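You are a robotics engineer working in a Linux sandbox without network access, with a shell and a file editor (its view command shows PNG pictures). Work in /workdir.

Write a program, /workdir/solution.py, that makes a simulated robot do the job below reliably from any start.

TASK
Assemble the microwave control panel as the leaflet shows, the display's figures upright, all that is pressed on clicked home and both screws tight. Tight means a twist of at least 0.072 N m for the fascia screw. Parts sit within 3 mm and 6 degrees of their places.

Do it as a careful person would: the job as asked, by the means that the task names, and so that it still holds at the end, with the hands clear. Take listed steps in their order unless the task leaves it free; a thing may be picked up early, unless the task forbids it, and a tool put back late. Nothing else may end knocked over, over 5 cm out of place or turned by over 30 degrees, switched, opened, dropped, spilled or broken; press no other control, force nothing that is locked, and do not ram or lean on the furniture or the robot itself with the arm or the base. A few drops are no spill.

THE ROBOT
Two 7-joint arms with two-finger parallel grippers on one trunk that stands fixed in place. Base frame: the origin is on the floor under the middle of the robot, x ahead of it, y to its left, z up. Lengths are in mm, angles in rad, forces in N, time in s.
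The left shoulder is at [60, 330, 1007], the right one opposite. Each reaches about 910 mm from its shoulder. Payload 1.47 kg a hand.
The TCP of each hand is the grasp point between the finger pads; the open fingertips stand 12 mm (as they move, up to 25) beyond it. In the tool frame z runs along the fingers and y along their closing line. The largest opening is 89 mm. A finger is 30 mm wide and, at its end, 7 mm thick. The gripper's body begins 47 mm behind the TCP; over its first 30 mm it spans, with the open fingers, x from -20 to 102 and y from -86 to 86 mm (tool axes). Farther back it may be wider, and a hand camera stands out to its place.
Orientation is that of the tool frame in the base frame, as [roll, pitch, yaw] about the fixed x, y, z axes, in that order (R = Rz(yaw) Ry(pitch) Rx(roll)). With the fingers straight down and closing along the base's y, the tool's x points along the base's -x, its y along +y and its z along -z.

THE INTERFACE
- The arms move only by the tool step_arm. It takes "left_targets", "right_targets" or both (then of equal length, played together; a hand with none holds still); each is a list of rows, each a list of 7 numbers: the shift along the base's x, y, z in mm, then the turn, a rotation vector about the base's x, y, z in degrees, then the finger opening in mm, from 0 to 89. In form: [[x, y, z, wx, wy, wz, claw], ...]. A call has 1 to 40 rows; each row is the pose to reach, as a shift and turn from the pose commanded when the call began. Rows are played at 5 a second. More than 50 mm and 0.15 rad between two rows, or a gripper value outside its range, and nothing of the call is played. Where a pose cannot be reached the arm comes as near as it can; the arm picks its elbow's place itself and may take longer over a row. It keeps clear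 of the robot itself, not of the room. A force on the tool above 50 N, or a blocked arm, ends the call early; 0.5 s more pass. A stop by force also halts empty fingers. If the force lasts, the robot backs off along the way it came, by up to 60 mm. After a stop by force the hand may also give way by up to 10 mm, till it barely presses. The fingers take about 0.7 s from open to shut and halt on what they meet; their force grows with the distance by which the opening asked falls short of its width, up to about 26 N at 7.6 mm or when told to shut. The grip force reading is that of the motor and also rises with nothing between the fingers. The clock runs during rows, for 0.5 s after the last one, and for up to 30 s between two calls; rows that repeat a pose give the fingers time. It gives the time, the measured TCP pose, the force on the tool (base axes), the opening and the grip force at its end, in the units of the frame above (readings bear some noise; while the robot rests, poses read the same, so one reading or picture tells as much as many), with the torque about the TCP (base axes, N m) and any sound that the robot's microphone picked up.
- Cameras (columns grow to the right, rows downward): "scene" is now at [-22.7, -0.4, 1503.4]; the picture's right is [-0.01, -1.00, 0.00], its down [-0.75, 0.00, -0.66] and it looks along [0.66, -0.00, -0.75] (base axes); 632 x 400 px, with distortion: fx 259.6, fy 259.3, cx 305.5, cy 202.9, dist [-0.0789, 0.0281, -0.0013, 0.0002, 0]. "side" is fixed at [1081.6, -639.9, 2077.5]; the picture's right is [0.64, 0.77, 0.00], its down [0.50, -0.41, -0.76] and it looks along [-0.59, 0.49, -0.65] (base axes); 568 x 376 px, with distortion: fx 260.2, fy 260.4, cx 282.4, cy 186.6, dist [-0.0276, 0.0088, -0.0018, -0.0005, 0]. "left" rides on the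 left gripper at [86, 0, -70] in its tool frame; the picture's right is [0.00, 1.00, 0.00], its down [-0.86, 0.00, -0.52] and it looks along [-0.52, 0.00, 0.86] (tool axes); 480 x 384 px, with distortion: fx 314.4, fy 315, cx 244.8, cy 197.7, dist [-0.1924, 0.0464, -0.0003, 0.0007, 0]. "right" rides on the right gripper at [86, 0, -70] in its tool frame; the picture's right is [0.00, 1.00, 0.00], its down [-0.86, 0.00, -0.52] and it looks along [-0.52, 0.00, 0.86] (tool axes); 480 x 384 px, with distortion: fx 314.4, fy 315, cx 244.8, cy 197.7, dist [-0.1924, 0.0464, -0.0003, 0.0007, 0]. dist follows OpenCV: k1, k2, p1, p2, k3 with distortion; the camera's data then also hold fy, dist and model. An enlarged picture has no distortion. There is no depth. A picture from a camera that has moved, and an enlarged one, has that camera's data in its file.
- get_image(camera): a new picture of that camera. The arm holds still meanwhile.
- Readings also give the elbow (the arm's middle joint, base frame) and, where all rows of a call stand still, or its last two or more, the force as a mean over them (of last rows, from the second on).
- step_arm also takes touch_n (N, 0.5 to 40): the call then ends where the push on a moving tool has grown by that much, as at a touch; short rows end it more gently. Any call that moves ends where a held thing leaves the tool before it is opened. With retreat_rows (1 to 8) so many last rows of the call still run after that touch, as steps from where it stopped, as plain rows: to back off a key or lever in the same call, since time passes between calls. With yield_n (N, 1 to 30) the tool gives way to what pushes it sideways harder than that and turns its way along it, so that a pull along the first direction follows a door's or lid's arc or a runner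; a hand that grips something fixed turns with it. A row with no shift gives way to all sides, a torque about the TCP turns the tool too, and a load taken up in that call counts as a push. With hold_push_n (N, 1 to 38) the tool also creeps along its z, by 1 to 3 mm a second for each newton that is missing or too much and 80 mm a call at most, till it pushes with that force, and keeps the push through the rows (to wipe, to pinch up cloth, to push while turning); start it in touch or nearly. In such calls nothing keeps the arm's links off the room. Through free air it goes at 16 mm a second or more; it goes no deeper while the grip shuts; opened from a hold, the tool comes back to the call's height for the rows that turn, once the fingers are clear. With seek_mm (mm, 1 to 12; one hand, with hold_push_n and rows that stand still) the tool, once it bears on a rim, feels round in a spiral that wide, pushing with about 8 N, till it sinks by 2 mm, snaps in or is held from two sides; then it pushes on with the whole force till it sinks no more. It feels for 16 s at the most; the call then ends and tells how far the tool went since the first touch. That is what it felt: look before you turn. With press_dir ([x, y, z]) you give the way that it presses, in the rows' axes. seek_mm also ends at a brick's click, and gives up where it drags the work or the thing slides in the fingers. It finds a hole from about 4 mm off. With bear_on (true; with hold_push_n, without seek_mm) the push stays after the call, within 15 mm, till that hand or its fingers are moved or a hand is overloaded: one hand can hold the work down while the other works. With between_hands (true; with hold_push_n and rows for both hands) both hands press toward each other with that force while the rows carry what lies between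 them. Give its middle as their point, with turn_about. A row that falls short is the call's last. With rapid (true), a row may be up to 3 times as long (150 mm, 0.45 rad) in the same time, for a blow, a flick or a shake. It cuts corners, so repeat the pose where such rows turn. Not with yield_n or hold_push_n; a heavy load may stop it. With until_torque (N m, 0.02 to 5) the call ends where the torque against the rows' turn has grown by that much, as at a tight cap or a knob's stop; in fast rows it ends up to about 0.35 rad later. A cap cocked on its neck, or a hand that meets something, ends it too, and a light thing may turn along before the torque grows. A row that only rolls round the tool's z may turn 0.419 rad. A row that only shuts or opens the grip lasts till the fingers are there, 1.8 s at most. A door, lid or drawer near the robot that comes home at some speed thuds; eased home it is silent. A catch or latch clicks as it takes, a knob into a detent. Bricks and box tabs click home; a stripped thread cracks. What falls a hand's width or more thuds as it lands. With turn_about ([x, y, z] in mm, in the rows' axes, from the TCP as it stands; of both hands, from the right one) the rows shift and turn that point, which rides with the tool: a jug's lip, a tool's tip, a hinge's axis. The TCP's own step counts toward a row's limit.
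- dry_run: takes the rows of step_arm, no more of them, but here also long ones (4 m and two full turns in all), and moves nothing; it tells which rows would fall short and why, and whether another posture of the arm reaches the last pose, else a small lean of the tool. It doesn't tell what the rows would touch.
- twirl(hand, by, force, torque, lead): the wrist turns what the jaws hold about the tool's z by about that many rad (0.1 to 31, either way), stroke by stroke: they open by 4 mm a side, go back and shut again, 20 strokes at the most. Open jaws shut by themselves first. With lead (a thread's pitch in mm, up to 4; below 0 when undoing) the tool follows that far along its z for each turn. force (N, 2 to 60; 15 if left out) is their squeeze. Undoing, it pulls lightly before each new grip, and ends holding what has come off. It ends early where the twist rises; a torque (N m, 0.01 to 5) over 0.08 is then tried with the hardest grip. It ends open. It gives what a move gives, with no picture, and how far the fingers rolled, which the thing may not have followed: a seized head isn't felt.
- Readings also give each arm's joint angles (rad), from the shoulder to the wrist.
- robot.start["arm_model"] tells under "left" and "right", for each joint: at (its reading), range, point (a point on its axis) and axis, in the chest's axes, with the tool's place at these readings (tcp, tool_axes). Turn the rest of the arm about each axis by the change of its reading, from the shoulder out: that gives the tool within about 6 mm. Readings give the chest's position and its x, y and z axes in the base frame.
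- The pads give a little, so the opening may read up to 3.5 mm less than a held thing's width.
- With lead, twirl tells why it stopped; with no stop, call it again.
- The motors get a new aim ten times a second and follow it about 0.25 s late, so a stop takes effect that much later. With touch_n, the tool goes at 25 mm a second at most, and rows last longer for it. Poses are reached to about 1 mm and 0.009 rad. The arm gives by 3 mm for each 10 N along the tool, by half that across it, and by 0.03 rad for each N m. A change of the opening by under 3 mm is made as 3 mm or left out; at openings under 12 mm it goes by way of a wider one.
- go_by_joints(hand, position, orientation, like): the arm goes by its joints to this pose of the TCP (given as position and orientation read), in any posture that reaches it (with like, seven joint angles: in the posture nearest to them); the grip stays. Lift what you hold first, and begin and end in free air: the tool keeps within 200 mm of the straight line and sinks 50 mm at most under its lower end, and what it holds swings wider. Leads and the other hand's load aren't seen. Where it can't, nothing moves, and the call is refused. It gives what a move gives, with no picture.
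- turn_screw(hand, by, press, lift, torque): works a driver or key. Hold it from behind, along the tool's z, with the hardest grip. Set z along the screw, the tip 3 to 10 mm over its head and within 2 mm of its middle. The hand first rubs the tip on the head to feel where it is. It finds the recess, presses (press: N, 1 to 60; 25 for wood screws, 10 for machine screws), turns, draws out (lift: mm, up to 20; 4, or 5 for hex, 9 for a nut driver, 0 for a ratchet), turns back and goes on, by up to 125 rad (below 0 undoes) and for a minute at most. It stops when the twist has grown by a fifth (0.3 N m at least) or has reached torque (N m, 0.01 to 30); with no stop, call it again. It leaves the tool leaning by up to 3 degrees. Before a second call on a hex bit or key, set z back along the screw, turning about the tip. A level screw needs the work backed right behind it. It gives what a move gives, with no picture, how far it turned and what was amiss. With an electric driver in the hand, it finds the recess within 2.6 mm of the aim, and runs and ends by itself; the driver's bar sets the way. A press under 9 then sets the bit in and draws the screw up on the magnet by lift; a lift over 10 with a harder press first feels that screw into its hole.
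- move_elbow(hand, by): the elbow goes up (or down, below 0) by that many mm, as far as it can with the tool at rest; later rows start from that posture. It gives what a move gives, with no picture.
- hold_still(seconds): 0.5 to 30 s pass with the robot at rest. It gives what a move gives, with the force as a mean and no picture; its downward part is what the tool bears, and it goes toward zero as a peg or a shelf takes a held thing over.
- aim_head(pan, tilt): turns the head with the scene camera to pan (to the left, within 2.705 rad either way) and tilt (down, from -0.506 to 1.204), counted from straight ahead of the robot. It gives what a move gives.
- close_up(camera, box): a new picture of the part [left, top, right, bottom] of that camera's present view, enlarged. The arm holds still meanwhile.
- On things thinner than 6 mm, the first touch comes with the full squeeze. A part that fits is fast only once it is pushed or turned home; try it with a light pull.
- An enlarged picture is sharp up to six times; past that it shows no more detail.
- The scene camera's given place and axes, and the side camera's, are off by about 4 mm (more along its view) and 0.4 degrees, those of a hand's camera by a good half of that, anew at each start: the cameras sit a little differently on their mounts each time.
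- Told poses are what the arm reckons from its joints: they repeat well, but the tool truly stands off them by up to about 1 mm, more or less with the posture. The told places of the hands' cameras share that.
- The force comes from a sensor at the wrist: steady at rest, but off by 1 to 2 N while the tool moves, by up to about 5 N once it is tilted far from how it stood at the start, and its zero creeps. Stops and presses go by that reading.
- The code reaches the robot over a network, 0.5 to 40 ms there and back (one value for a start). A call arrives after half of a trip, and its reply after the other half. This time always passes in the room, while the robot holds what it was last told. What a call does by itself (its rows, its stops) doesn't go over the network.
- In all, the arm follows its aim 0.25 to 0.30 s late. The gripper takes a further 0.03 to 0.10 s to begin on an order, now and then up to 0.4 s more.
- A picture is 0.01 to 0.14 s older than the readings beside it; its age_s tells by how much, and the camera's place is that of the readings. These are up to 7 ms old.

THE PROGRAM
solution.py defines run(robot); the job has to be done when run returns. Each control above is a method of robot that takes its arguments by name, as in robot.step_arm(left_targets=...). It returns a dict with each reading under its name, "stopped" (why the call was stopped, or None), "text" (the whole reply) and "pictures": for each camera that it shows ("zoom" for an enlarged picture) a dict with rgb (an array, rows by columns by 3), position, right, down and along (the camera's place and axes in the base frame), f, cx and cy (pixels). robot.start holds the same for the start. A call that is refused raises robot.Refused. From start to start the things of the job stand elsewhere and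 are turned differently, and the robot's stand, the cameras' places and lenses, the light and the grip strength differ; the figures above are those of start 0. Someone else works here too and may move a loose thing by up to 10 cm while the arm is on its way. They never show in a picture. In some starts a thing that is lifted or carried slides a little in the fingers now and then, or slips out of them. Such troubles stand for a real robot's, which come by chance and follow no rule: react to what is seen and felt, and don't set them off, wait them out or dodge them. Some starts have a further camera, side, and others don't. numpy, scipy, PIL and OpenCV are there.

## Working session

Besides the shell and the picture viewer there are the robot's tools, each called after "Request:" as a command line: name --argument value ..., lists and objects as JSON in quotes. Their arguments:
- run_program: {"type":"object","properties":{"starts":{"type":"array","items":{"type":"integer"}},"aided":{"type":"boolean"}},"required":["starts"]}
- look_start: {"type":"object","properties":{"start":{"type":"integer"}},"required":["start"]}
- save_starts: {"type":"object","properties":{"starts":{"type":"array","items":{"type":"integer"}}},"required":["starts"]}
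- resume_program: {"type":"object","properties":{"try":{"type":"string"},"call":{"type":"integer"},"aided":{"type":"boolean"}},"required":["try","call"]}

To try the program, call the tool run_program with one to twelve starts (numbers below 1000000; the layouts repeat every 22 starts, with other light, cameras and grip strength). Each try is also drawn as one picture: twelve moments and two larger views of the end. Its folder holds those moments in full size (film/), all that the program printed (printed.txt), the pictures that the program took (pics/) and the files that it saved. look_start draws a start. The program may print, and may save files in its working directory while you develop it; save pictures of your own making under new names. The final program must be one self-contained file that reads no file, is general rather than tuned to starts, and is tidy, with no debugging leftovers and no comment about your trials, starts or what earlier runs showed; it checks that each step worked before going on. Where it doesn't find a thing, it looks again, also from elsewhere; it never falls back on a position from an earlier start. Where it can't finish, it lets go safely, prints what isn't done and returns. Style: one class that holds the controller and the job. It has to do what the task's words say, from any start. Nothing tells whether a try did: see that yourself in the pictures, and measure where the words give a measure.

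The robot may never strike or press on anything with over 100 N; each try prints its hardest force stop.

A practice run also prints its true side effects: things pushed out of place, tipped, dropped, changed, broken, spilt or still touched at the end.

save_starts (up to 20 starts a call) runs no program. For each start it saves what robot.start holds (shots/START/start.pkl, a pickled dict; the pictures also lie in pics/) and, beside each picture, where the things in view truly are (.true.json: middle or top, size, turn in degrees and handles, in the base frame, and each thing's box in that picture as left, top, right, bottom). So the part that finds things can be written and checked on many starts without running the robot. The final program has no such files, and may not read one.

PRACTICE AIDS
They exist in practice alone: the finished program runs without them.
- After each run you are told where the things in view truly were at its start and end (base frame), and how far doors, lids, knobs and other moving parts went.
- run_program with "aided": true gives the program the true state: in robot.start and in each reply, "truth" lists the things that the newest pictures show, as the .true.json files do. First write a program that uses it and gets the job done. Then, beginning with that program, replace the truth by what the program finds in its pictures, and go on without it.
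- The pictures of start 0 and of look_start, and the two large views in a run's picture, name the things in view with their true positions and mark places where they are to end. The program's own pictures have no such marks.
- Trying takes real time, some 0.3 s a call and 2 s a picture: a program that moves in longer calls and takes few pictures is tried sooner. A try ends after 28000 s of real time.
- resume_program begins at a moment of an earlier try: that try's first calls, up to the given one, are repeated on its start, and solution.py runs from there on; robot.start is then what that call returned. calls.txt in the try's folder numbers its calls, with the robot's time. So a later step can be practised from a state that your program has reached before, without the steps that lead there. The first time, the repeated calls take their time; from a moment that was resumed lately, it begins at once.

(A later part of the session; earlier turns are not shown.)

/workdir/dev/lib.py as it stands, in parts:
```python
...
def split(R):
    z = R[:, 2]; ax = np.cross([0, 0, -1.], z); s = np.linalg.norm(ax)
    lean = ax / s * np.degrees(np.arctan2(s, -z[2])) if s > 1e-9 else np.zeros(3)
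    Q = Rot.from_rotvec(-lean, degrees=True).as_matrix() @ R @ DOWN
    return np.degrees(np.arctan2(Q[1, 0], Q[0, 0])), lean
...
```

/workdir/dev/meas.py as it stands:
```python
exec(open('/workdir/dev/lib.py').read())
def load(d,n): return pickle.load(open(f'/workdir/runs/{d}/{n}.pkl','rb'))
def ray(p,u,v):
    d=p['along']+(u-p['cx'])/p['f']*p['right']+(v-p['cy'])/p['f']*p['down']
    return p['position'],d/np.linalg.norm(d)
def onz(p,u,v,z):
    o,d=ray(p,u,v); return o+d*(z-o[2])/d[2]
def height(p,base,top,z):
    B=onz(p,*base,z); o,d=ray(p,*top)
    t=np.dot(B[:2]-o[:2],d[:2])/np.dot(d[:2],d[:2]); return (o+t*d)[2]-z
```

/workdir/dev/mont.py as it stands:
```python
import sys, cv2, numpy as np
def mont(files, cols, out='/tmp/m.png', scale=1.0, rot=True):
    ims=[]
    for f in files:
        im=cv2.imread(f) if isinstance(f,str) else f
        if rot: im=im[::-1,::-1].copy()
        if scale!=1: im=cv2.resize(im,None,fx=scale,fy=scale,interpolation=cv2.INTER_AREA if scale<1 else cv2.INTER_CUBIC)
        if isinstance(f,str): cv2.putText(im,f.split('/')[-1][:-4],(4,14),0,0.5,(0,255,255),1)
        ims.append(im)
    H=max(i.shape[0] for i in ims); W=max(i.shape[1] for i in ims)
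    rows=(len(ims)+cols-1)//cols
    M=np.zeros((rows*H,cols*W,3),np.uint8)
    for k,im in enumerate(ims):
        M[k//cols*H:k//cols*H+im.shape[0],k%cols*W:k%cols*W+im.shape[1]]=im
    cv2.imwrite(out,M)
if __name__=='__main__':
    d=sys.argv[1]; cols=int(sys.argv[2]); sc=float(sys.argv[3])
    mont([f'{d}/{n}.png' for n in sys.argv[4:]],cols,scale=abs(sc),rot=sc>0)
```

```bash
cd /workdir; cat dev/bundle.py; cat dev/e22.py; for i in 8 9 10 11 12 13 14 15 16 17 18 19 20 21; do echo "--- e$i"; cat dev/e$i.py; done
```

```text
exec(open('/workdir/dev/meas.py').read()); exec(open('/workdir/dev/vis.py').read())
import glob, sys
from scipy.optimize import least_squares
DIM=dict(hb=10,hp=39.,hhole=2.3,hpu=158,pinu=138,pinv=14,pinr=2,pint=22,pintr=1.1,posta=6.5,postb=22.5,
 bt=1.6,bhr=2.5,shr=3,sht=35.6,shtr=2.2,str=2.6,stt=33.6,sttr=1.7,sv=-12,dha=15.2,dhb=1.7,dht=7.6,rha=5.2,rhb=1.7,rht=6.6,r1=30,r2=68,rv=11,du=-70,dv=0,bzu=103,bzv=12,bzr=2.2,bzt=6.6,tu=-12,tv=9,ta=13,tb=10,tt=19.6,
 ft=29.5,fsr=2.75,fkr=4.2,fbr=3.75,fwa=29,fwb=13,fbv=11,fba=8,fbb=1.6,
 da=28,db=12,dh=23,ra=10,rb=7,rh=17,zr=7,zh=14,zd=1.2,kr=15,kh=17,kc=12,ur=8,uh=12,sr=4.5,sh=25.5,sb=23,ss=2.4,sp=18,ka=35,kb=16,kz=17)
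def shape(n,d,eye):
    g=type('o',(),d)
    if n=='housing':
        S=[(0,0,176,36,0,g.hb)]+[(s*158,0,8.5,24.5,g.hb,g.hp-1.5) for s in(-1,1)]
        E=[rect(0,0,176,36,g.hb,60,20),rect(0,0,176,36,0,60,20),uprights(0,0,176,36,1,g.hb-1,3)]
        for s in(-1,1): E+=[ring(s*g.hpu,0,g.hhole,g.hp),ring(s*g.pinu,g.pinv,g.pintr,g.pint,10),flanks(s*g.pinu,g.pinv,g.pinr,13,19,eye),rect(s*158,0,g.posta,g.postb,g.hp,4,10)]
    elif n=='board':
        S=[(0,0,146,22,0,g.bt),(g.tu,g.tv,g.ta,g.tb,0,g.tt)]; E=[rect(0,0,146,22,g.bt,60,12),rect(g.tu,g.tv,g.ta,g.tb,g.tt,6,6)]
        for s in(-1,1):
            S+=[(s*126,0,6,6,0,9.6),(s*126,0,g.shr,0,0,g.sht-1.5)]
            E+=[ring(s*138,14,g.bhr,g.bt),ring(s*126,0,g.shtr,g.sht),flanks(s*126,0,g.shr,12,32,eye)]
        for u in(-13,13,39,65,91):
            S+=[(u,g.sv,5,5,0,5.6),(u,g.sv,g.str,0,0,g.stt-1.5)]; E+=[ring(u,g.sv,g.sttr,g.stt,10),flanks(u,g.sv,g.str,9,30,eye)]
        E+=[rect(g.du,g.dv,g.dha,g.dhb,g.dht,10,2),rect(g.r1,g.rv,g.rha,g.rhb,g.rht,5,2),rect(g.r2,g.rv,g.rha,g.rhb,g.rht,5,2),ring(g.bzu,g.bzv,g.bzr,g.bzt,12)]
    elif n=='fascia':
        S=[(0,0,170,28,0,g.ft)]; E=[rect(0,0,170,28,g.ft,60,14),rect(-70,0,g.fwa,g.fwb,g.ft,14,8)]
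        for s in(-1,1): E+=[ring(s*158,0,g.fsr,g.ft),ring(s*126,0,g.fkr,g.ft)]
        for u in(-13,13,39,65,91): E+=[ring(u,-12,g.fbr,g.ft),rect(u,g.fbv,g.fba,g.fbb,g.ft,4,1)]
    elif n in('display','relay'):
        a,b,h=(g.da,g.db,g.dh) if n=='display' else (g.ra,g.rb,g.rh)
        S=[(0,0,a,b,0,h)]; E=[rect(0,0,a,b,h,20,14),rect(0,0,a,b,0,20,14),uprights(0,0,a,b,0,h,10)]
    elif n in('buzzer','knob','button'):
        r,h={'buzzer':(g.zr,g.zh),'knob':(g.kr,g.kh),'button':(g.ur,g.uh)}[n]
        S=[(0,0,r,0,0,h)]; E=[ring(0,0,r,h,40),ring(0,0,r,0,40),flanks(0,0,r,0,h,eye,8)]
        if n=='buzzer': E+=[ring(0,0,g.zd,h)]
        if n=='knob': E+=[ring(0,0,g.kc,h,40)]
    elif n=='block':
        S=[(0,0,g.ka,g.kb,0,g.kz)]; E=[rect(0,0,g.ka,g.kb,g.kz,20,10)]
        for s in(-1,1):
            S+=[(s*g.sp,0,g.sr,0,g.sb,g.sh-1),(s*g.sp,0,g.ss,0,0,g.sb+1)]
            E+=[ring(s*g.sp,0,g.sr,g.sh-1,24),ring(s*g.sp,0,g.sr,g.sb,24),flanks(s*g.sp,0,g.ss,g.kz,g.sb,eye,4)]
    return np.vstack(E),S
def camof(p,m):
    A=np.array([p['right'],p['down'],p['along']]); A=Rot.from_matrix(A).as_matrix()
    return dict(C=p['position']+A.T@m[:3],A=Rot.from_rotvec(m[3:6]/200).as_matrix()@A,f=p['f']*(1+m[6]/200),cx=p['cx'],cy=p['cy'])
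def init(D):
    th=pickle.load(open(f'/workdir/runs/{D}/things.pkl','rb')); P={}
    for n,k,z in[('housing','housing',740),('board','board',750),('fascia','panel fascia',740),('display','module',740),('relay','relay',740),('buzzer','buzzer',740),('knob','knob',740),('button','red panel button',740)]:
        t=sorted([t for t in th if t['name'].endswith(k)],key=lambda t:t['centre'][0])[0]; P[n]=np.array([*t['centre'][:2],z,t['yaw']],float)
    sc=[t for t in th if t['name'].endswith('screw')]
    if len(sc)==2: P['block']=np.array([*np.mean([t['centre'][:2] for t in sc],0),740,sc[0]['yaw']])
    V=[]
    for f in sorted(glob.glob(f'/workdir/runs/{D}/v*.pkl')):
        p=pickle.load(open(f,'rb')); p['n']=f[:-4].split('_')[-1]; p['img']=cv2.GaussianBlur(p['rgb'].astype(np.float32),(0,0),1.0); p['file']=f
        p['k']=np.zeros(3); p['o']=p['n']+p['hand'][0]; V.append(p)
    V=[p for p in V if p['n'] in P]
    return {p['o']:P[p['n']].copy() for p in V},V
def measure(p,m,pose,d,wmm):
    cam=camof(p,m); cam['C']=cam['C']+p['k']; R=Rz(pose[3]); eye=R.T@(cam['C']-pose[:3])
    E,S=shape(p['n'],d,eye); W=E[:,:3]@R.T+pose[:3]; uv=project(cam,W); t=project(cam,W+0.1*E[:,3:]@R.T)-uv
    L=np.linalg.norm(t,axis=1); nrm=(t/L[:,None])[:,::-1]*(-1,1); sc=cam['f']/np.linalg.norm(eye-E[:,:3],axis=1)
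    ok=~hidden(E[:,:3],eye,S)&(uv>6).all(1)&(uv<(474,378)).all(1)&(L>0.02*sc)
    s,g=probe(p['img'],uv,nrm,wmm*np.median(sc[ok]),1)
    ok&=g>0.7
    p['m']=(ok,(uv+s[:,None]*nrm)[ok],nrm[ok],sc[ok],np.minimum(g[ok]/5,1)); p['eye']=eye; p['uv']=uv
def resid(p,m,pose,d,k):
    cam=camof(p,m); cam['C']=cam['C']+k; ok,q,n,sc,w=p['m']
    E=shape(p['n'],d,p['eye'])[0][ok]
    return ((project(cam,E[:,:3]@Rz(pose[3]).T+pose[:3])-q)*n).sum(1)/sc
def solve(P,V,M,d,free,wmm,sk,sig):
    for p in V: measure(p,M[p['hand']],P[p['o']],d,wmm)
    idx={}; n=0
    def add(k,c):
        nonlocal n; idx[k]=np.arange(n,n+c); n+=c
    for h in M: add(h,7)
    for k in P: add(k,4)
    for k in free: add(k,1)
    for i in range(len(V)): add(i,3)
    for it in range(3):
        H=np.eye(n)*1e-3; G=np.zeros(n)
        for i,p in enumerate(V):
            m,po,k=M[p['hand']],P[p['o']],p['k']; r=resid(p,m,po,d,k); J=[]; I=[]; e=1e-3
            for j in range(7): J.append(resid(p,m+e*np.eye(7)[j],po,d,k)); I.append(idx[p['hand']][j])
            for j in range(4): J.append(resid(p,m,po+e*np.eye(4)[j],d,k)); I.append(idx[p['o']][j])
            for j in range(3): J.append(resid(p,m,po,d,k+e*np.eye(3)[j])); I.append(idx[i][j])
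            for q in free:
                if q in USE[p['n']]: J.append(resid(p,m,po,{**d,q:d[q]+e},k)); I.append(idx[q][0])
            J=(np.array(J)-r).T/e; w=p['m'][4]/(1+(r/sig)**2)**2/0.3**2; I=np.array(I); p['r']=r
            H[np.ix_(I,I)]+=J.T@(J*w[:,None]); G[I]+=J.T@(w*r)
            H[idx[i],idx[i]]+=1/sk**2; G[idx[i]]+=k/sk**2
        for h in M: s=np.array([2,2,2,1,1,1,1.]); H[idx[h],idx[h]]+=1/s**2; G[idx[h]]+=M[h]/s**2
        for k in P: H[idx[k][2],idx[k][2]]+=1; G[idx[k][2]]+=(P[k][2]-(750 if k[:5]=='board' else 740))
        for q in free: H[idx[q],idx[q]]+=1/4; G[idx[q]]+=(d[q]-DIM[q])/4
        x=-np.linalg.solve(H,G)
        for h in M: M[h]=M[h]+x[idx[h]]
        for k in P: P[k]=P[k]+x[idx[k]]
        for q in free: d[q]+=x[idx[q][0]]
        for i,p in enumerate(V): p['k']=p['k']+x[idx[i]]
USE={}
for n in 'housing board fascia display relay buzzer knob button block'.split():
    e=np.array([50.,60,200]); E0=shape(n,DIM,e)[0]; USE[n]={q for q in DIM if np.abs(shape(n,{**DIM,q:DIM[q]+.1},e)[0]-E0).max()>1e-6}
def draw(p):
    im=p['rgb'][:,:,::-1].copy(); ok=p['m'][0]
    for q,r in zip(p['uv'][ok],p['r']): cv2.circle(im,tuple((q*16).astype(int)),14,(0,255,0) if abs(r)<0.2 else (0,0,255),-1,cv2.LINE_AA,4)
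    return im
if __name__=='__main__':
    D=sys.argv[1]; P,V=init(D); M={h:np.zeros(7) for h in('left','right')}; d=dict(DIM)
    for w,sig in[(4,2),(3,1.5),(2,1)]: solve(P,V,M,d,[],w,0.1,sig)
    for w,sig in[(2.5,1),(2,.7),(1.5,.5),(1,.4),(.7,.3),(.6,.25)]: solve(P,V,M,d,[k for k in DIM if k not in('bt','ft')],w,0.3,sig)
    print(M); print(P); print({k:round(float(v),2) for k,v in d.items()})
    print(np.std([p['k'] for p in V],0),np.abs([p['k'] for p in V]).max(0),np.median([np.median(abs(p['r'])) for p in V]))
    pickle.dump((P,V,M,d),open(f'/tmp/{D}.pkl','wb'))
def run(robot):
    b = B(robot); tr = {}
    def keep():
        for t in b.truth: tr[(t['name'], tuple(t['centre']))] = t
    keep()
    for h, spots in (('left', [(700, 30), (720, 320)]), ('right', [(700, -250)])):
        for i, (x, y) in enumerate(spots):
            R = pose(180, 36); joints(b, h, campose([x - 90, y, 740], 480, R), R); b.shot(f'o_{h}{i}', h, [0, 0, 480, 384]); keep()
        H = [t for t in tr.values() if 'housing' in t['name']][0]; sg = -1 if h == 'left' else 1
        P = np.array([*H['centre'][:2], 765]) + Rz(H['yaw']) @ [sg * 145, 0, 0]
        for i, (yaw, tilt, az, d) in enumerate([(90, 0, 0, 80), (180, 0, 0, 80), (270, 0, 0, 80), (250, 0, 0, 210), (110, 0, 0, 210), (180, 25, 0, 100), (180, 25, sg * 90, 100)]):
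            R = pose(yaw, tilt, az); joints(b, h, P - d * R[:, 2], R); b.zoom_at(f'c_{h}{i}', h, P, (d + 100) / 75)
        joints(b, h, [430, -sg * 480, 1000], pose(180))
    pickle.dump(list(tr.values()), open('things.pkl', 'wb'))
--- e8
def run(robot):
    b = B(robot); h = 'left'
    H, hy = np.array([600.83, 32.08, 741.5]), -97.11
    b.by(h, [0, 150, 60]); b.grip(h, 0)
    R = pose(0, 48); P = H + Rz(hy) @ [40, 0, 20]
    joints(b, 'right', campose(P, 270, R), R)
    b.zoom_at('low0', 'right', P, 3.5); b.zoom_at('low1', 'right', H + Rz(hy) @ [125, 0, 20], 3.5)
    b.by('right', [0, -250, 60])
    for name, at in [('relay', [30.8, 14, 17.6 + 17]), ('board', [-11, 12, 16 + 19.3])]:
        q, S = tool(H, hy, at, 0)
        joints(b, h, q + [0, 0, 60], S); b.move(h, q + [0, 0, 10], S); fine(b, h, q + [0, 0, 10], S)
        b.by(h, [0, 0, -14], v=2, touch_n=3); brief(b, h, f'touch {q[2]}')
        for f in (15, 22, 26, 30, 34, 38):
            b.step(h, [[0, 0, 0, 0, 0, 0, 0]] * 6, hold_push_n=f, yield_n=2); brief(b, h, f)
        b.by(h, [0, 0, 70])
    b.by(h, [0, 200, 60])
    joints(b, 'right', campose(P, 270, R), R)
    b.zoom_at('low2', 'right', P, 3.5)
--- e9
def run(robot):
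    b = B(robot); h = 'left'; Z = [[0, 0, 0, 0, 0, 0, 0]]
    b.by(h, [0, 0, -22], v=2, touch_n=3); brief(b, h, 'touch')
    b.step(h, Z * 15, hold_push_n=28, yield_n=1); brief(b, h, 28)
    b.take(robot.hold_still(seconds=1)); brief(b, h, 'still')
    b.step(h, Z * 2); brief(b, h, 'zero')
    b.step(h, Z * 2); brief(b, h, 'zero')
    b.step(h, Z * 12, hold_push_n=2, yield_n=1); brief(b, h, 2)
    b.step(h, Z * 2); brief(b, h, 'zero')
    b.grip(h, 26); brief(b, h, 'open')
    for i in range(3): b.by(h, [0, 0, 2]); brief(b, h, 'up')
    b.by(h, [0, 0, 54]); brief(b, h, 'up')
--- e10
def run(robot):
    b = B(robot); HS = ('left', 'right')
    F = {'left': ([825.14, -54.83, 741.35], -93.21), 'right': ([826.05, -52.48, 742.35], -93.07)}
    H = {'left': ([600.83, 32.08, 743.3], -97.11), 'right': ([601.28, 33.06, 743.65], -96.96)}
    U = {'left': -130, 'right': 130}; roll, lean = 14, 25
    for h in HS:
        p, R = ftool(h, *F[h], U[h], roll, lean, 17); print(h, p, R[:, 2], R[:, 0], reach(h, p, R), reach(h, p + [0, 0, 50], R))
    b.by('left', [0, 100, 80])
    for h in HS[::-1]:
        p, R = ftool(h, *F[h], U[h], roll, lean, 17)
        joints(b, h, p - 60 * R[:, 2], R); b.grip(h, 70); print(fine(b, h, p - 60 * R[:, 2], R), b.s[h + '_joint angles'])
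        b.move(h, p, R, v=10, touch_n=4); brief(b, h, 'down')
    for h in HS: b.shot(h + '0', h)
    b.claw = {h: 0 for h in HS}
    b.take(robot.step_arm(left_targets=[[0] * 7] * 2, right_targets=[[0] * 7] * 2))
    for h in HS: brief(b, h, 'shut'); b.shot(h + '1', h)
    both(b, {h: (b.pos(h) + [-15, 0, 45], b.rot(h)) for h in HS}, v=10)
    for h in HS: brief(b, h, 'up'); b.shot(h + '2', h)
--- e11
def run(robot):
    b = B(robot); HS = ('left', 'right')
    F = {'left': ([825.14, -54.83, 741.35], -93.21), 'right': ([826.05, -52.48, 742.35], -93.07)}
    H = {'left': ([600.83, 32.08, 753.8], -97.11), 'right': ([601.28, 33.06, 754.1], -96.96)}
    roll = {'left': 22, 'right': 14}; lean = 20
    T = lambda h, W, gap, dz=0: etool(h, W[h][0], W[h][1], gap, roll[h], lean, 13 + dz)
    b.by('left', [0, 100, 80])
    for h in HS[::-1]:
        p, R = T(h, F, 8, 50); print(reach(h, p, R))
        joints(b, h, p, R); b.grip(h, 0); print(fine(b, h, p, R), b.s[h + '_joint angles'])
        b.move(h, *T(h, F, 8), v=10, touch_n=4); brief(b, h, 'down')
    for h in HS: b.shot(h + '0', h)
    for g in (2, 0, -1, -2):
        both(b, {h: T(h, F, g) for h in HS}, v=2)
        for h in HS: brief(b, h, g)
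    both(b, {h: T(h, F, -2, 65) for h in HS}, v=10)
    for h in HS: brief(b, h, 'up'); b.shot(h + '1', h)
    both(b, {h: T(h, H, -2, 52) for h in HS}, v=15)
    for h in HS: brief(b, h, 'over'); b.shot(h + '2', h); print(b.s[h + '_joint angles'])
    both(b, {h: T(h, H, -2, 31) for h in HS}, v=5)
    for h in HS: brief(b, h, 'hover'); b.shot(h + '3', h)
    both(b, {h: T(h, H, -2, -3) for h in HS}, v=2, touch_n=5)
    for h in HS: brief(b, h, 'touch'); print(T(h, H, -2)[0]); b.shot(h + '4', h)
--- e12
def run(robot):
    b = B(robot); h = 'right'; b.claw = {'left': 0, 'right': 0}
    print(robot.start['text'][:900])
    b.by('left', [0, 15, 5]); b.by('right', [0, -15, 5]); b.by('left', [0, 20, 80]); b.by('right', [0, -20, 80])
    joints(b, 'left', campose([590, -125, 790], 330, pose(100, 28, -70)), pose(100, 28, -70))
    K = [709.98, -210.74, 741.3]; H = [601.28, 33.06, 743.65]
    p, R = tool(K, -75.27, [18, 0, 21.8], 9, 0, 90)
    joints(b, h, p + [0, 0, 60], R); b.grip(h, 20); b.move(h, p + [0, 0, 15], R); print(fine(b, h, p + [0, 0, 15], R))
    b.zoom_at('s0', h, p - [0, 0, 25], 4)
    b.by(h, [0, 0, -15], v=5, touch_n=4); brief(b, h, 'down'); print(p)
    b.zoom_at('s1', h, p - [0, 0, 25], 6)
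    b.grip(h, 0); brief(b, h, 'grip')
    b.zoom_at('s2', h, p - [0, 0, 25], 6)
    b.by(h, [0, 0, 5], v=2); brief(b, h, 'up')
    b.by(h, [0, 0, 55], v=15); brief(b, h, 'up')
    b.zoom_at('s3', h, b.pos(h) - [0, 0, 28], 6)
    q, S = tool(H, -96.96, [158, 0, 39 + 14], 9, 0, 90)
    glide(b, h, q + [0, 0, 30], S); b.move(h, q + [0, 0, 4], S, v=10); print(fine(b, h, q + [0, 0, 4], S))
    b.zoom_at('s4', h, b.pos(h) - [0, 0, 32], 6); b.zoom_at('s4l', 'left', b.pos(h) - [0, 0, 32], 6)
    b.by(h, [0, 0, -14], v=1, touch_n=3); brief(b, h, 'touch'); print(q)
    b.zoom_at('s5', h, b.pos(h) - [0, 0, 32], 6); b.zoom_at('s5l', 'left', b.pos(h) - [0, 0, 32], 6)
--- e13
def run(robot):
    b = B(robot); h = 'right'; b.claw = {'left': 0, 'right': 0}
    V = pose(180, 0); V = Rz(-90) @ Ry(-75) @ Rz(180) @ DOWN
    joints(b, 'left', [600, 230, 880], V)
    H = [601.28, 33.06, 743.65]
    q, S = tool(H, -96.96, [158, 0, 39 + 14], 9, 0, 90)
    glide(b, h, q + [0, 0, 30], S); b.move(h, q + [0, 0, 4], S, v=10); print(fine(b, h, q + [0, 0, 4], S))
    b.zoom_at('s4', h, b.pos(h) - [0, 0, 32], 6); b.zoom_at('s4l', 'left', b.pos(h) - [0, 0, 32], 6)
    b.by(h, [0, 0, -14], v=1, touch_n=3); brief(b, h, 'touch'); print(q); print(b.extra())
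    b.zoom_at('s5', h, b.pos(h) - [0, 0, 32], 6); b.zoom_at('s5l', 'left', b.pos(h) - [0, 0, 32], 6)
    for i in range(2):
        b.take(robot.twirl(hand=h, by=6.28, force=15, lead=0.8, torque=0.06)); print(b.extra()); brief(b, h, b.s['t'])
        b.zoom_at(f't{i}', h, b.pos(h) - [0, 0, 32], 6); b.zoom_at(f't{i}l', 'left', b.pos(h) - [0, 0, 32], 6)
--- e14
def run(robot):
    b = B(robot); h = 'right'; rng = np.random.default_rng(1)
    f = lambda v: ' '.join(f'{x:.1f}' for x in v)
    for k in range(4):
        p = np.round([600, -150, 860] + rng.uniform(-50, 50, 3), 1); R = pose(rng.uniform(150, 270))
        joints(b, h, p, R); print('goal', p, 'told', b.pos(h))
        for ax in (0, 1):
            out = []; d = np.zeros(6); d[ax] = 0.1
            for s in [1] * 22: b.step(h, [[*(s * d), 89]]); out.append(b.pos(h)[ax] % 10)
            print('  +', f(out)); out = []
            for s in [-1] * 22: b.step(h, [[*(s * d), 89]]); out.append(b.pos(h)[ax] % 10)
            print('  -', f(out))
        out = []
        for i in range(3):
            b.by(h, [0, 0, -6], v=1, touch_n=3); out.append(b.pos(h) - p); b.by(h, [0, 0, 6]); out.append(b.pos(h) - p)
        print('  dn', ' | '.join(f(o) for o in out))
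--- e15
def run(robot):
    b = B(robot); h = 'right'; b.claw = {'left': 0, 'right': 0}
    b.by(h, [-1.6, -0.2, 0]); brief(b, h, 'hover')
    b.by(h, [0, 0, -14], v=1, touch_n=3); brief(b, h, 'touch')
    b.zoom_at('s5', h, b.pos(h) - [0, 0, 32], 6); b.zoom_at('s5l', 'left', b.pos(h) - [0, 0, 32], 6)
    for i in range(3):
        b.take(robot.twirl(hand=h, by=6.28, force=15, lead=0.8, torque=0.06)); print(b.extra()); brief(b, h, b.s['t'])
        b.zoom_at(f't{i}', h, b.pos(h) - [0, 0, 32], 6); b.zoom_at(f't{i}l', 'left', b.pos(h) - [0, 0, 32], 6)
--- e16
def run(robot):
    b = B(robot); h = 'right'; b.claw = {'left': 0, 'right': 15}
    for i in range(4):
        b.take(robot.twirl(hand=h, by=6.28, force=15, lead=0.8, torque=0.1)); brief(b, h, b.s['t'])
        b.zoom_at(f't{i}', h, b.pos(h) - [0, 0, 32], 6); b.zoom_at(f't{i}l', 'left', b.pos(h) - [0, 0, 32], 6)
    print(b.s.keys())
--- e17
def run(robot):
    b = B(robot); h = 'right'; b.claw = {'left': 0, 'right': 15}
    def tq(n=3):
        v = []
        for i in range(n): b.take(robot.hold_still(seconds=0.5)); v.append(b.s[h + '_torque'][2])
        return float(round(np.mean(v), 3))
    print(b.s[h + '_joint angles'], [l for l in robot.start['text'].split('\n') if 'allow' in l])
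    print('open', tq())
    b.grip(h, 0); print('shut', tq(), b.s[h + '_opening'], b.pos(h), b.s[h + '_ft_force'])
    for i in range(12):
        b.step(h, [[0, 0, 0, 0, 0, -2.5, 0], [0, 0, 0, 0, 0, -5, 0]]); t0 = b.s[h + '_torque'][2]; print(5 * i + 5, t0, tq(2), b.s[h + '_ft_force'], b.pos(h), b.s[h+'_opening'], b.extra())
        if i in (0, 5, 11): b.zoom_at(f't{i}', h, b.pos(h) - [0, 0, 25], 6)
    b.grip(h, 16); print('open', tq())
--- e18
def run(robot):
    b = B(robot); h = 'right'; b.claw = {'left': 0, 'right': 15}
    yaw = lambda: split(b.rot(h))[0]
    def sy():
        b.shot('x', h); return [t['yaw'] for t in b.T('screw') if t['centre'][0] < 650]
    def turn(step, n, tq):
        y0 = yaw(); r = b.step(h, [[0, 0, 0, 0, 0, -step * i, b.claw[h]] for i in range(1, n + 1)], until_torque=tq)
        d = (y0 - yaw() + 180) % 360 - 180
        return round(d), bool(r['stopped']), b.s[h + '_torque'][2]
    def back(d):
        n = int(abs(d) // 20 + 1); b.step(h, [[0, 0, 0, 0, 0, d * i / n, b.claw[h]] for i in range(1, n + 1)])
    for step in (3, 15):
        for tq in (0.02, 0.04, 0.06):
            r = turn(step, 45 // step, tq); print('open', step, tq, r); back(r[0])
    for step in (3, 15):
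        for tq in (0.04, 0.06, 0.08, 0.1, 0.13, 0.17):
            b.grip(h, 0); op = b.s[h + '_opening']; r = turn(step, 45 // step, tq); b.grip(h, 16); print('shut', op, step, tq, r, sy(), b.pos(h), b.extra()); back(r[0])
--- e19
def run(robot):
    b = B(robot); h = 'right'; b.claw = {'left': 0, 'right': 15}
    yaw = lambda: split(b.rot(h))[0]
    def sy():
        b.shot('x', h); return [t['yaw'] for t in b.T('screw') if t['centre'][0] < 650]
    def turn(steps, tq):
        y0 = yaw(); r = b.step(h, [[0, 0, 0, 0, 0, -a, b.claw[h]] for a in np.cumsum(steps)], **({'until_torque': tq} if tq else {}))
        d = (y0 - yaw() + 180) % 360 - 180
        return round(d), bool(r['stopped']), b.s[h + '_torque'][2]
    def back(d):
        n = int(abs(d) // 20 + 1); b.step(h, [[0, 0, 0, 0, 0, d * i / n, b.claw[h]] for i in range(1, n + 1)])
    def go(steps, tq):
        b.grip(h, 0); r = turn(steps, tq); b.grip(h, 16); print('shut', steps[-1], tq, r, sy(), [x[:40] for x in b.extra()][1:]); back(r[0])
    for tq in (0.07, 0.08, 0.09, 0.1, 0.11, 0.12): go([3, 6, 8, 8, 8, 8, 8], tq)
    for tq in (0.09, 0.11, 0.13, 0.15): go([4, 9, 14, 19, 24, 24], tq)
    for tq in (0.03, 0.04, 0.05, 0.06, 0.07, 0.08): go([-3] * 10, tq)
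    for i in range(3): go([-3, -6, -8, -8], 0)
    for tq in (0.02, 0.02, 0.03, 0.04, 0.05, 0.06, 0.07, 0.08): go([3] * 25, tq)
--- e20
def run(robot):
    b = B(robot); out = []
    for h in ('left', 'right'):
        b.grip(h, 0); b.grip(h, 0); out.append(b.s[h + '_grip_force']); b.take(robot.hold_still(seconds=1)); out.append(b.s[h + '_grip_force'])
    open('g.txt', 'w').write(str(out) + str(robot.start['chest position']) + '\n')
--- e21
def run(robot):
    b = B(robot); b.claw = {'left': 0, 'right': 15}; Z = [[0, 0, 0, 0, 0, 0, 0]]
    b.by('right', [0, 0, 60])
    def go(h, p, R):
        joints(b, h, p, R); b.cmd = np.array(p, float)
    def to(h, p, v=20, **k):
        d = p - b.cmd; n = int(np.ceil(np.linalg.norm(d) / v)); b.step(h, [[*(d * i / n), 0, 0, 0, b.claw[h]] for i in range(1, n + 1)], **k); b.cmd = np.array(p, float)
    def job(h, name, P, w, H, at, turn, other):
        p, R = tool(P, -90, [0, 0, 4], w, 0, turn); q, S = tool(H[0], H[1], [*at, 39 + 4], w, 0, turn)
        go(h, p + [0, 0, 60], R); b.grip(h, w + 12); to(h, p, 8, touch_n=4); b.zoom_at(name + '0', h, b.pos(h) - [0, 0, 22], 4)
        b.grip(h, 0); brief(b, h, 'grip'); to(h, p + [0, 0, 90])
        go(h, q + [0, 0, 50], S); to(h, q + [0, 0, 14]); brief(b, h, 'hover'); print(q)
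        b.zoom_at(name + '1', h, b.pos(h) - [0, 0, 28], 4)
        if other: b.zoom_at(name + '1o', other, b.pos(h) - [0, 0, 28], 6)
        to(h, q + [0, 0, -3], 1.5, touch_n=3); brief(b, h, 'touch')
        for f in (8, 16, 28):
            b.step(h, Z * 10, hold_push_n=f, yield_n=1); brief(b, h, f)
        b.step(h, Z * 12, hold_push_n=2, yield_n=1); brief(b, h, 2)
        b.grip(h, w + 8); b.zoom_at(name + '2', h, b.pos(h) - [0, 0, 22], 4); b.by(h, [0, 0, 70])
        if other: b.zoom_at(name + '2o', other, q - [0, 0, 22], 6)
    job('right', 'b', [654.56, -211.07, 741.45], 16, ([600.9, 32.4, 743.65], -96.96), [65, -12], 90, 'left')
    joints(b, 'right', [600, -230, 880], Rz(90) @ Ry(-75) @ Rz(180) @ DOWN)
    job('left', 'k', [677.42, 344.4, 740.59], 30, ([600.5, 31.5, 743.3], -97.11), [-126, 0], 0, 'right')
```

```bash
cd /workdir; python3 - <<'E'
import sys; sys.path.insert(0,'dev')
from mont import mont
mont([f'runs/027_start{s}/{n}.png' for s in (22,23,26,29) for n in ('o_left1','o_left0','o_right0')],3)
E
```

```text
(no output)
```

View /tmp/m.png

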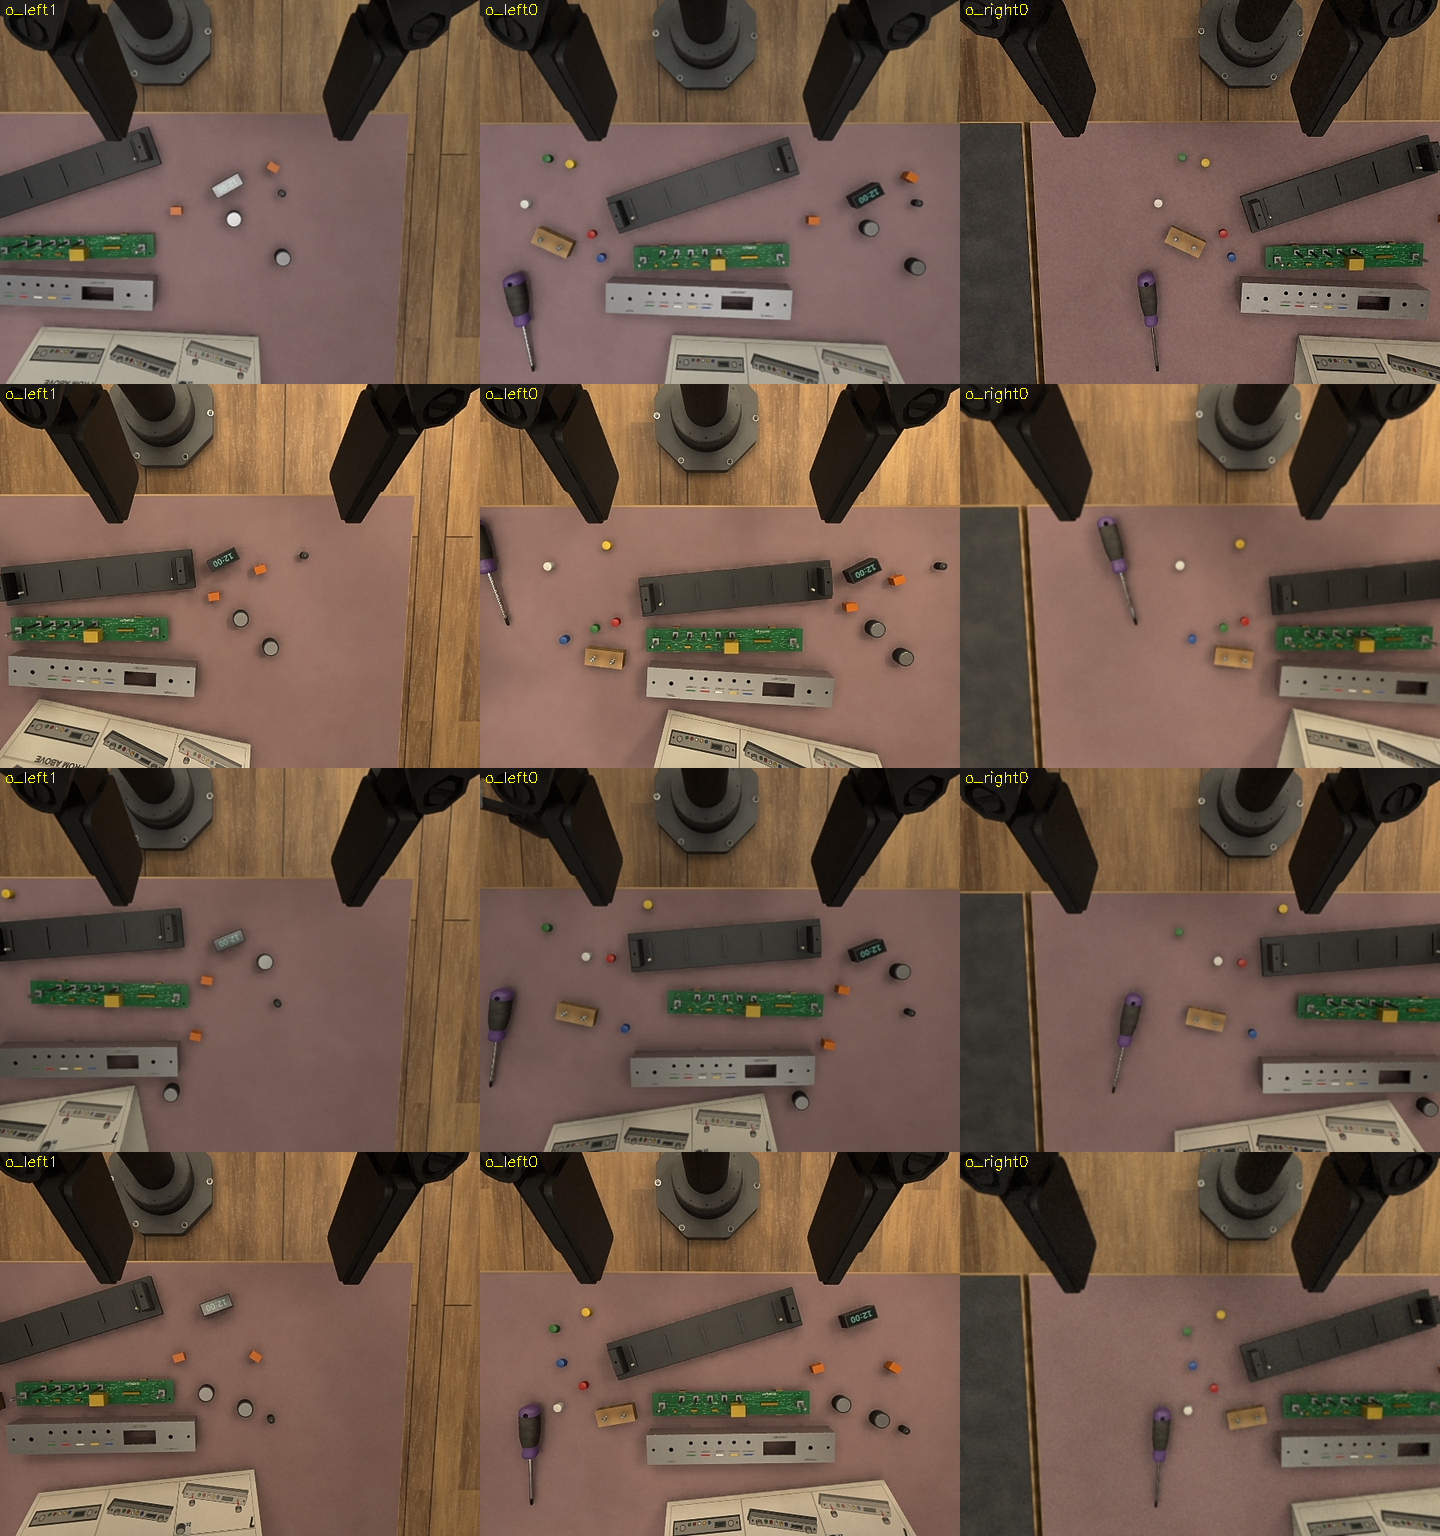

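```bash
cd /workdir; python3 - <<'E'
import sys; sys.path.insert(0,'dev')
from mont import mont
mont([f'runs/027_start{s}/c_{h}{i}.png' for s,h in ((22,'left'),(29,'right')) for i in range(7)]+['runs/027_start26/c_left1.png','runs/027_start23/c_right1.png'],4,scale=0.8,rot=False)
E
```

```text
(no output)
```

View /tmp/m.png

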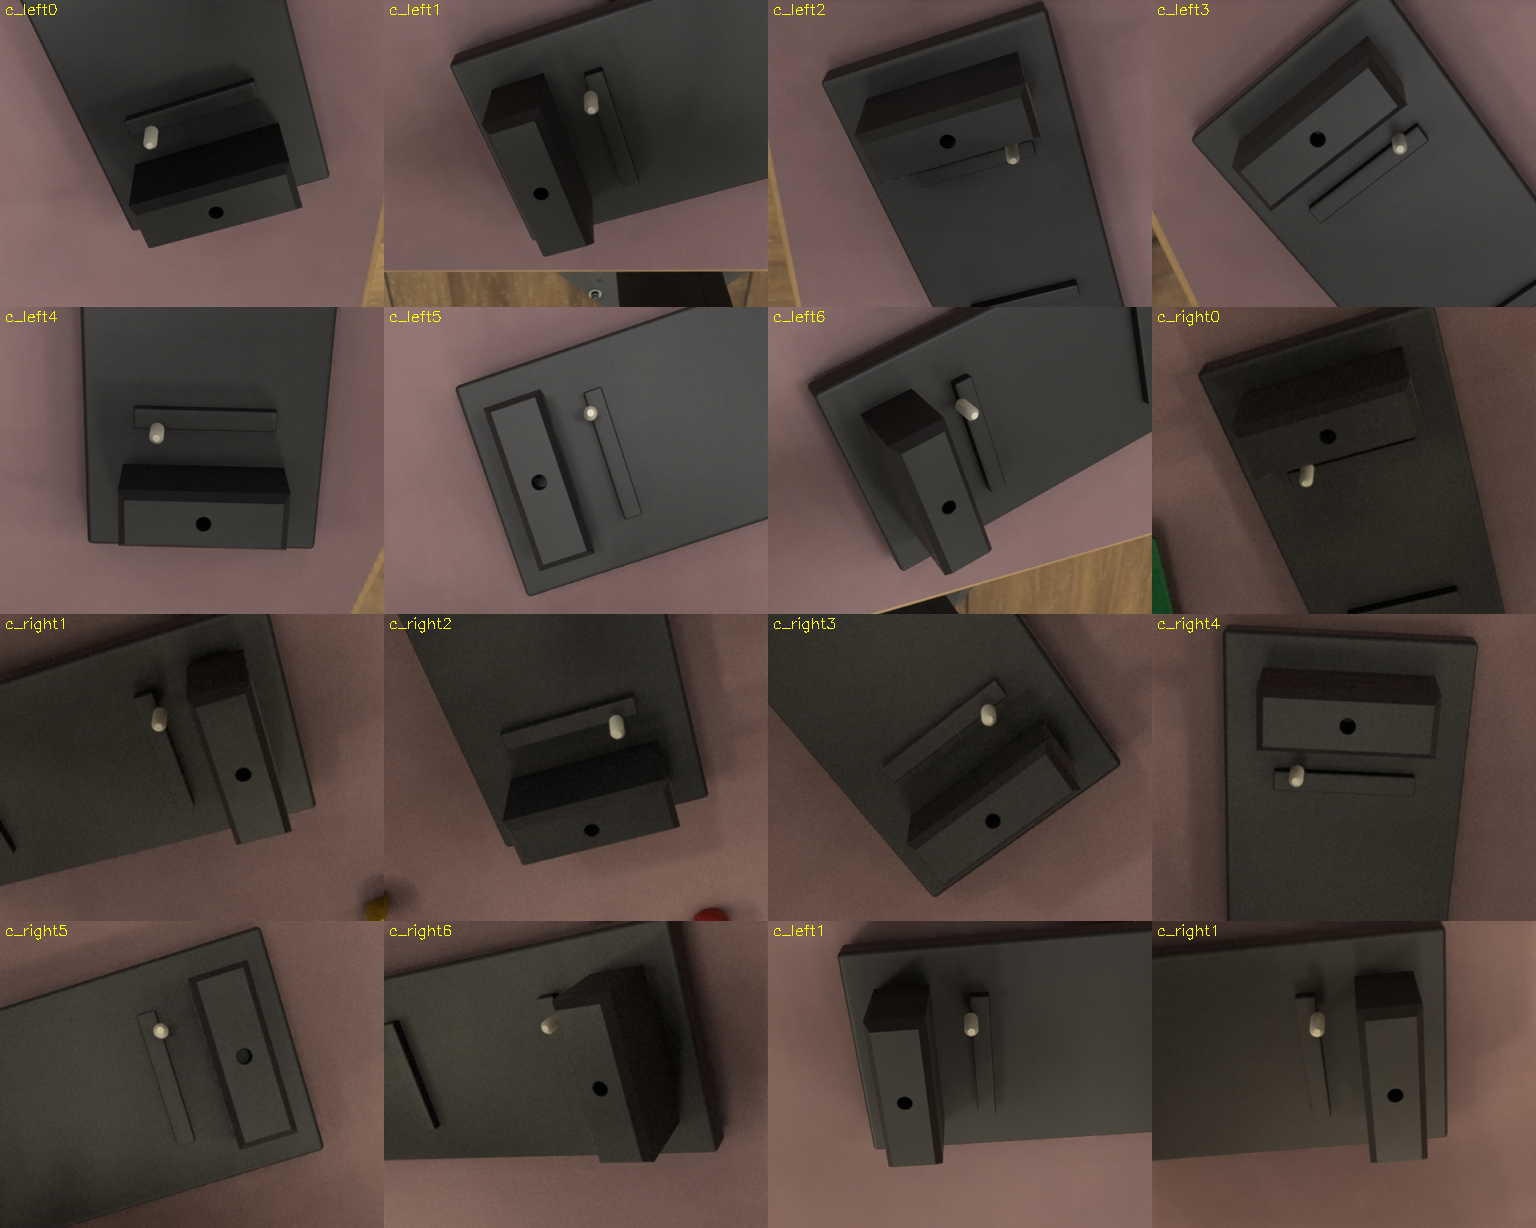

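```bash
cd /workdir; ls runs/005_start2/*.png | xargs -n1 basename | tr '\n' ' '; python3 - <<'E'
import sys,glob; sys.path.insert(0,'dev')
from mont import mont
fs=sorted(glob.glob('runs/005_start2/v*.png'))
pick=[]
seen={}
for f in fs:
    n=f[:-4].split('_')[-1]
    seen[n]=seen.get(n,0)+1
    if seen[n]<=2 and n!='housing': pick.append(f)
print(len(pick))
mont(pick,4,scale=0.8,rot=False)
E
```

```text
film.png ovL.png ovR.png v000_left_display.png v001_left_display.png v002_left_display.png v003_left_display.png v004_left_display.png v005_left_display.png v006_left_display.png v007_left_display.png v008_left_relay.png v009_left_relay.png v010_left_relay.png v011_left_relay.png v012_left_buzzer.png v013_left_buzzer.png v014_left_buzzer.png v015_left_buzzer.png v016_left_knob.png v017_left_knob.png v018_left_knob.png v019_left_knob.png v020_left_housing.png v021_left_housing.png v022_left_housing.png v023_left_housing.png v024_left_housing.png v025_left_housing.png v026_left_housing.png v027_left_housing.png v028_left_board.png v029_left_board.png v030_left_board.png v031_left_board.png v032_left_board.png v033_left_board.png v034_left_board.png v035_left_board.png v036_left_board.png v037_left_board.png v038_left_board.png v039_left_fascia.png v040_left_fascia.png v041_left_fascia.png v042_left_fascia.png v043_right_button.png v044_right_button.png v045_right_button.png v046_right_button.png v047_right_block.png v048_right_block.png v049_right_block.png v050_right_block.png v051_right_block.png v052_right_block.png v053_right_housing.png v054_right_housing.png v055_right_housing.png v056_right_housing.png v057_right_housing.png v058_right_housing.png v059_right_housing.png v060_right_housing.png v061_right_board.png v062_right_board.png v063_right_board.png v064_right_board.png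 v065_right_board.png v066_right_board.png v067_right_board.png v068_right_fascia.png v069_right_fascia.png v070_right_fascia.png v071_right_fascia.png v072_right_fascia.png v073_right_fascia.png 16
```

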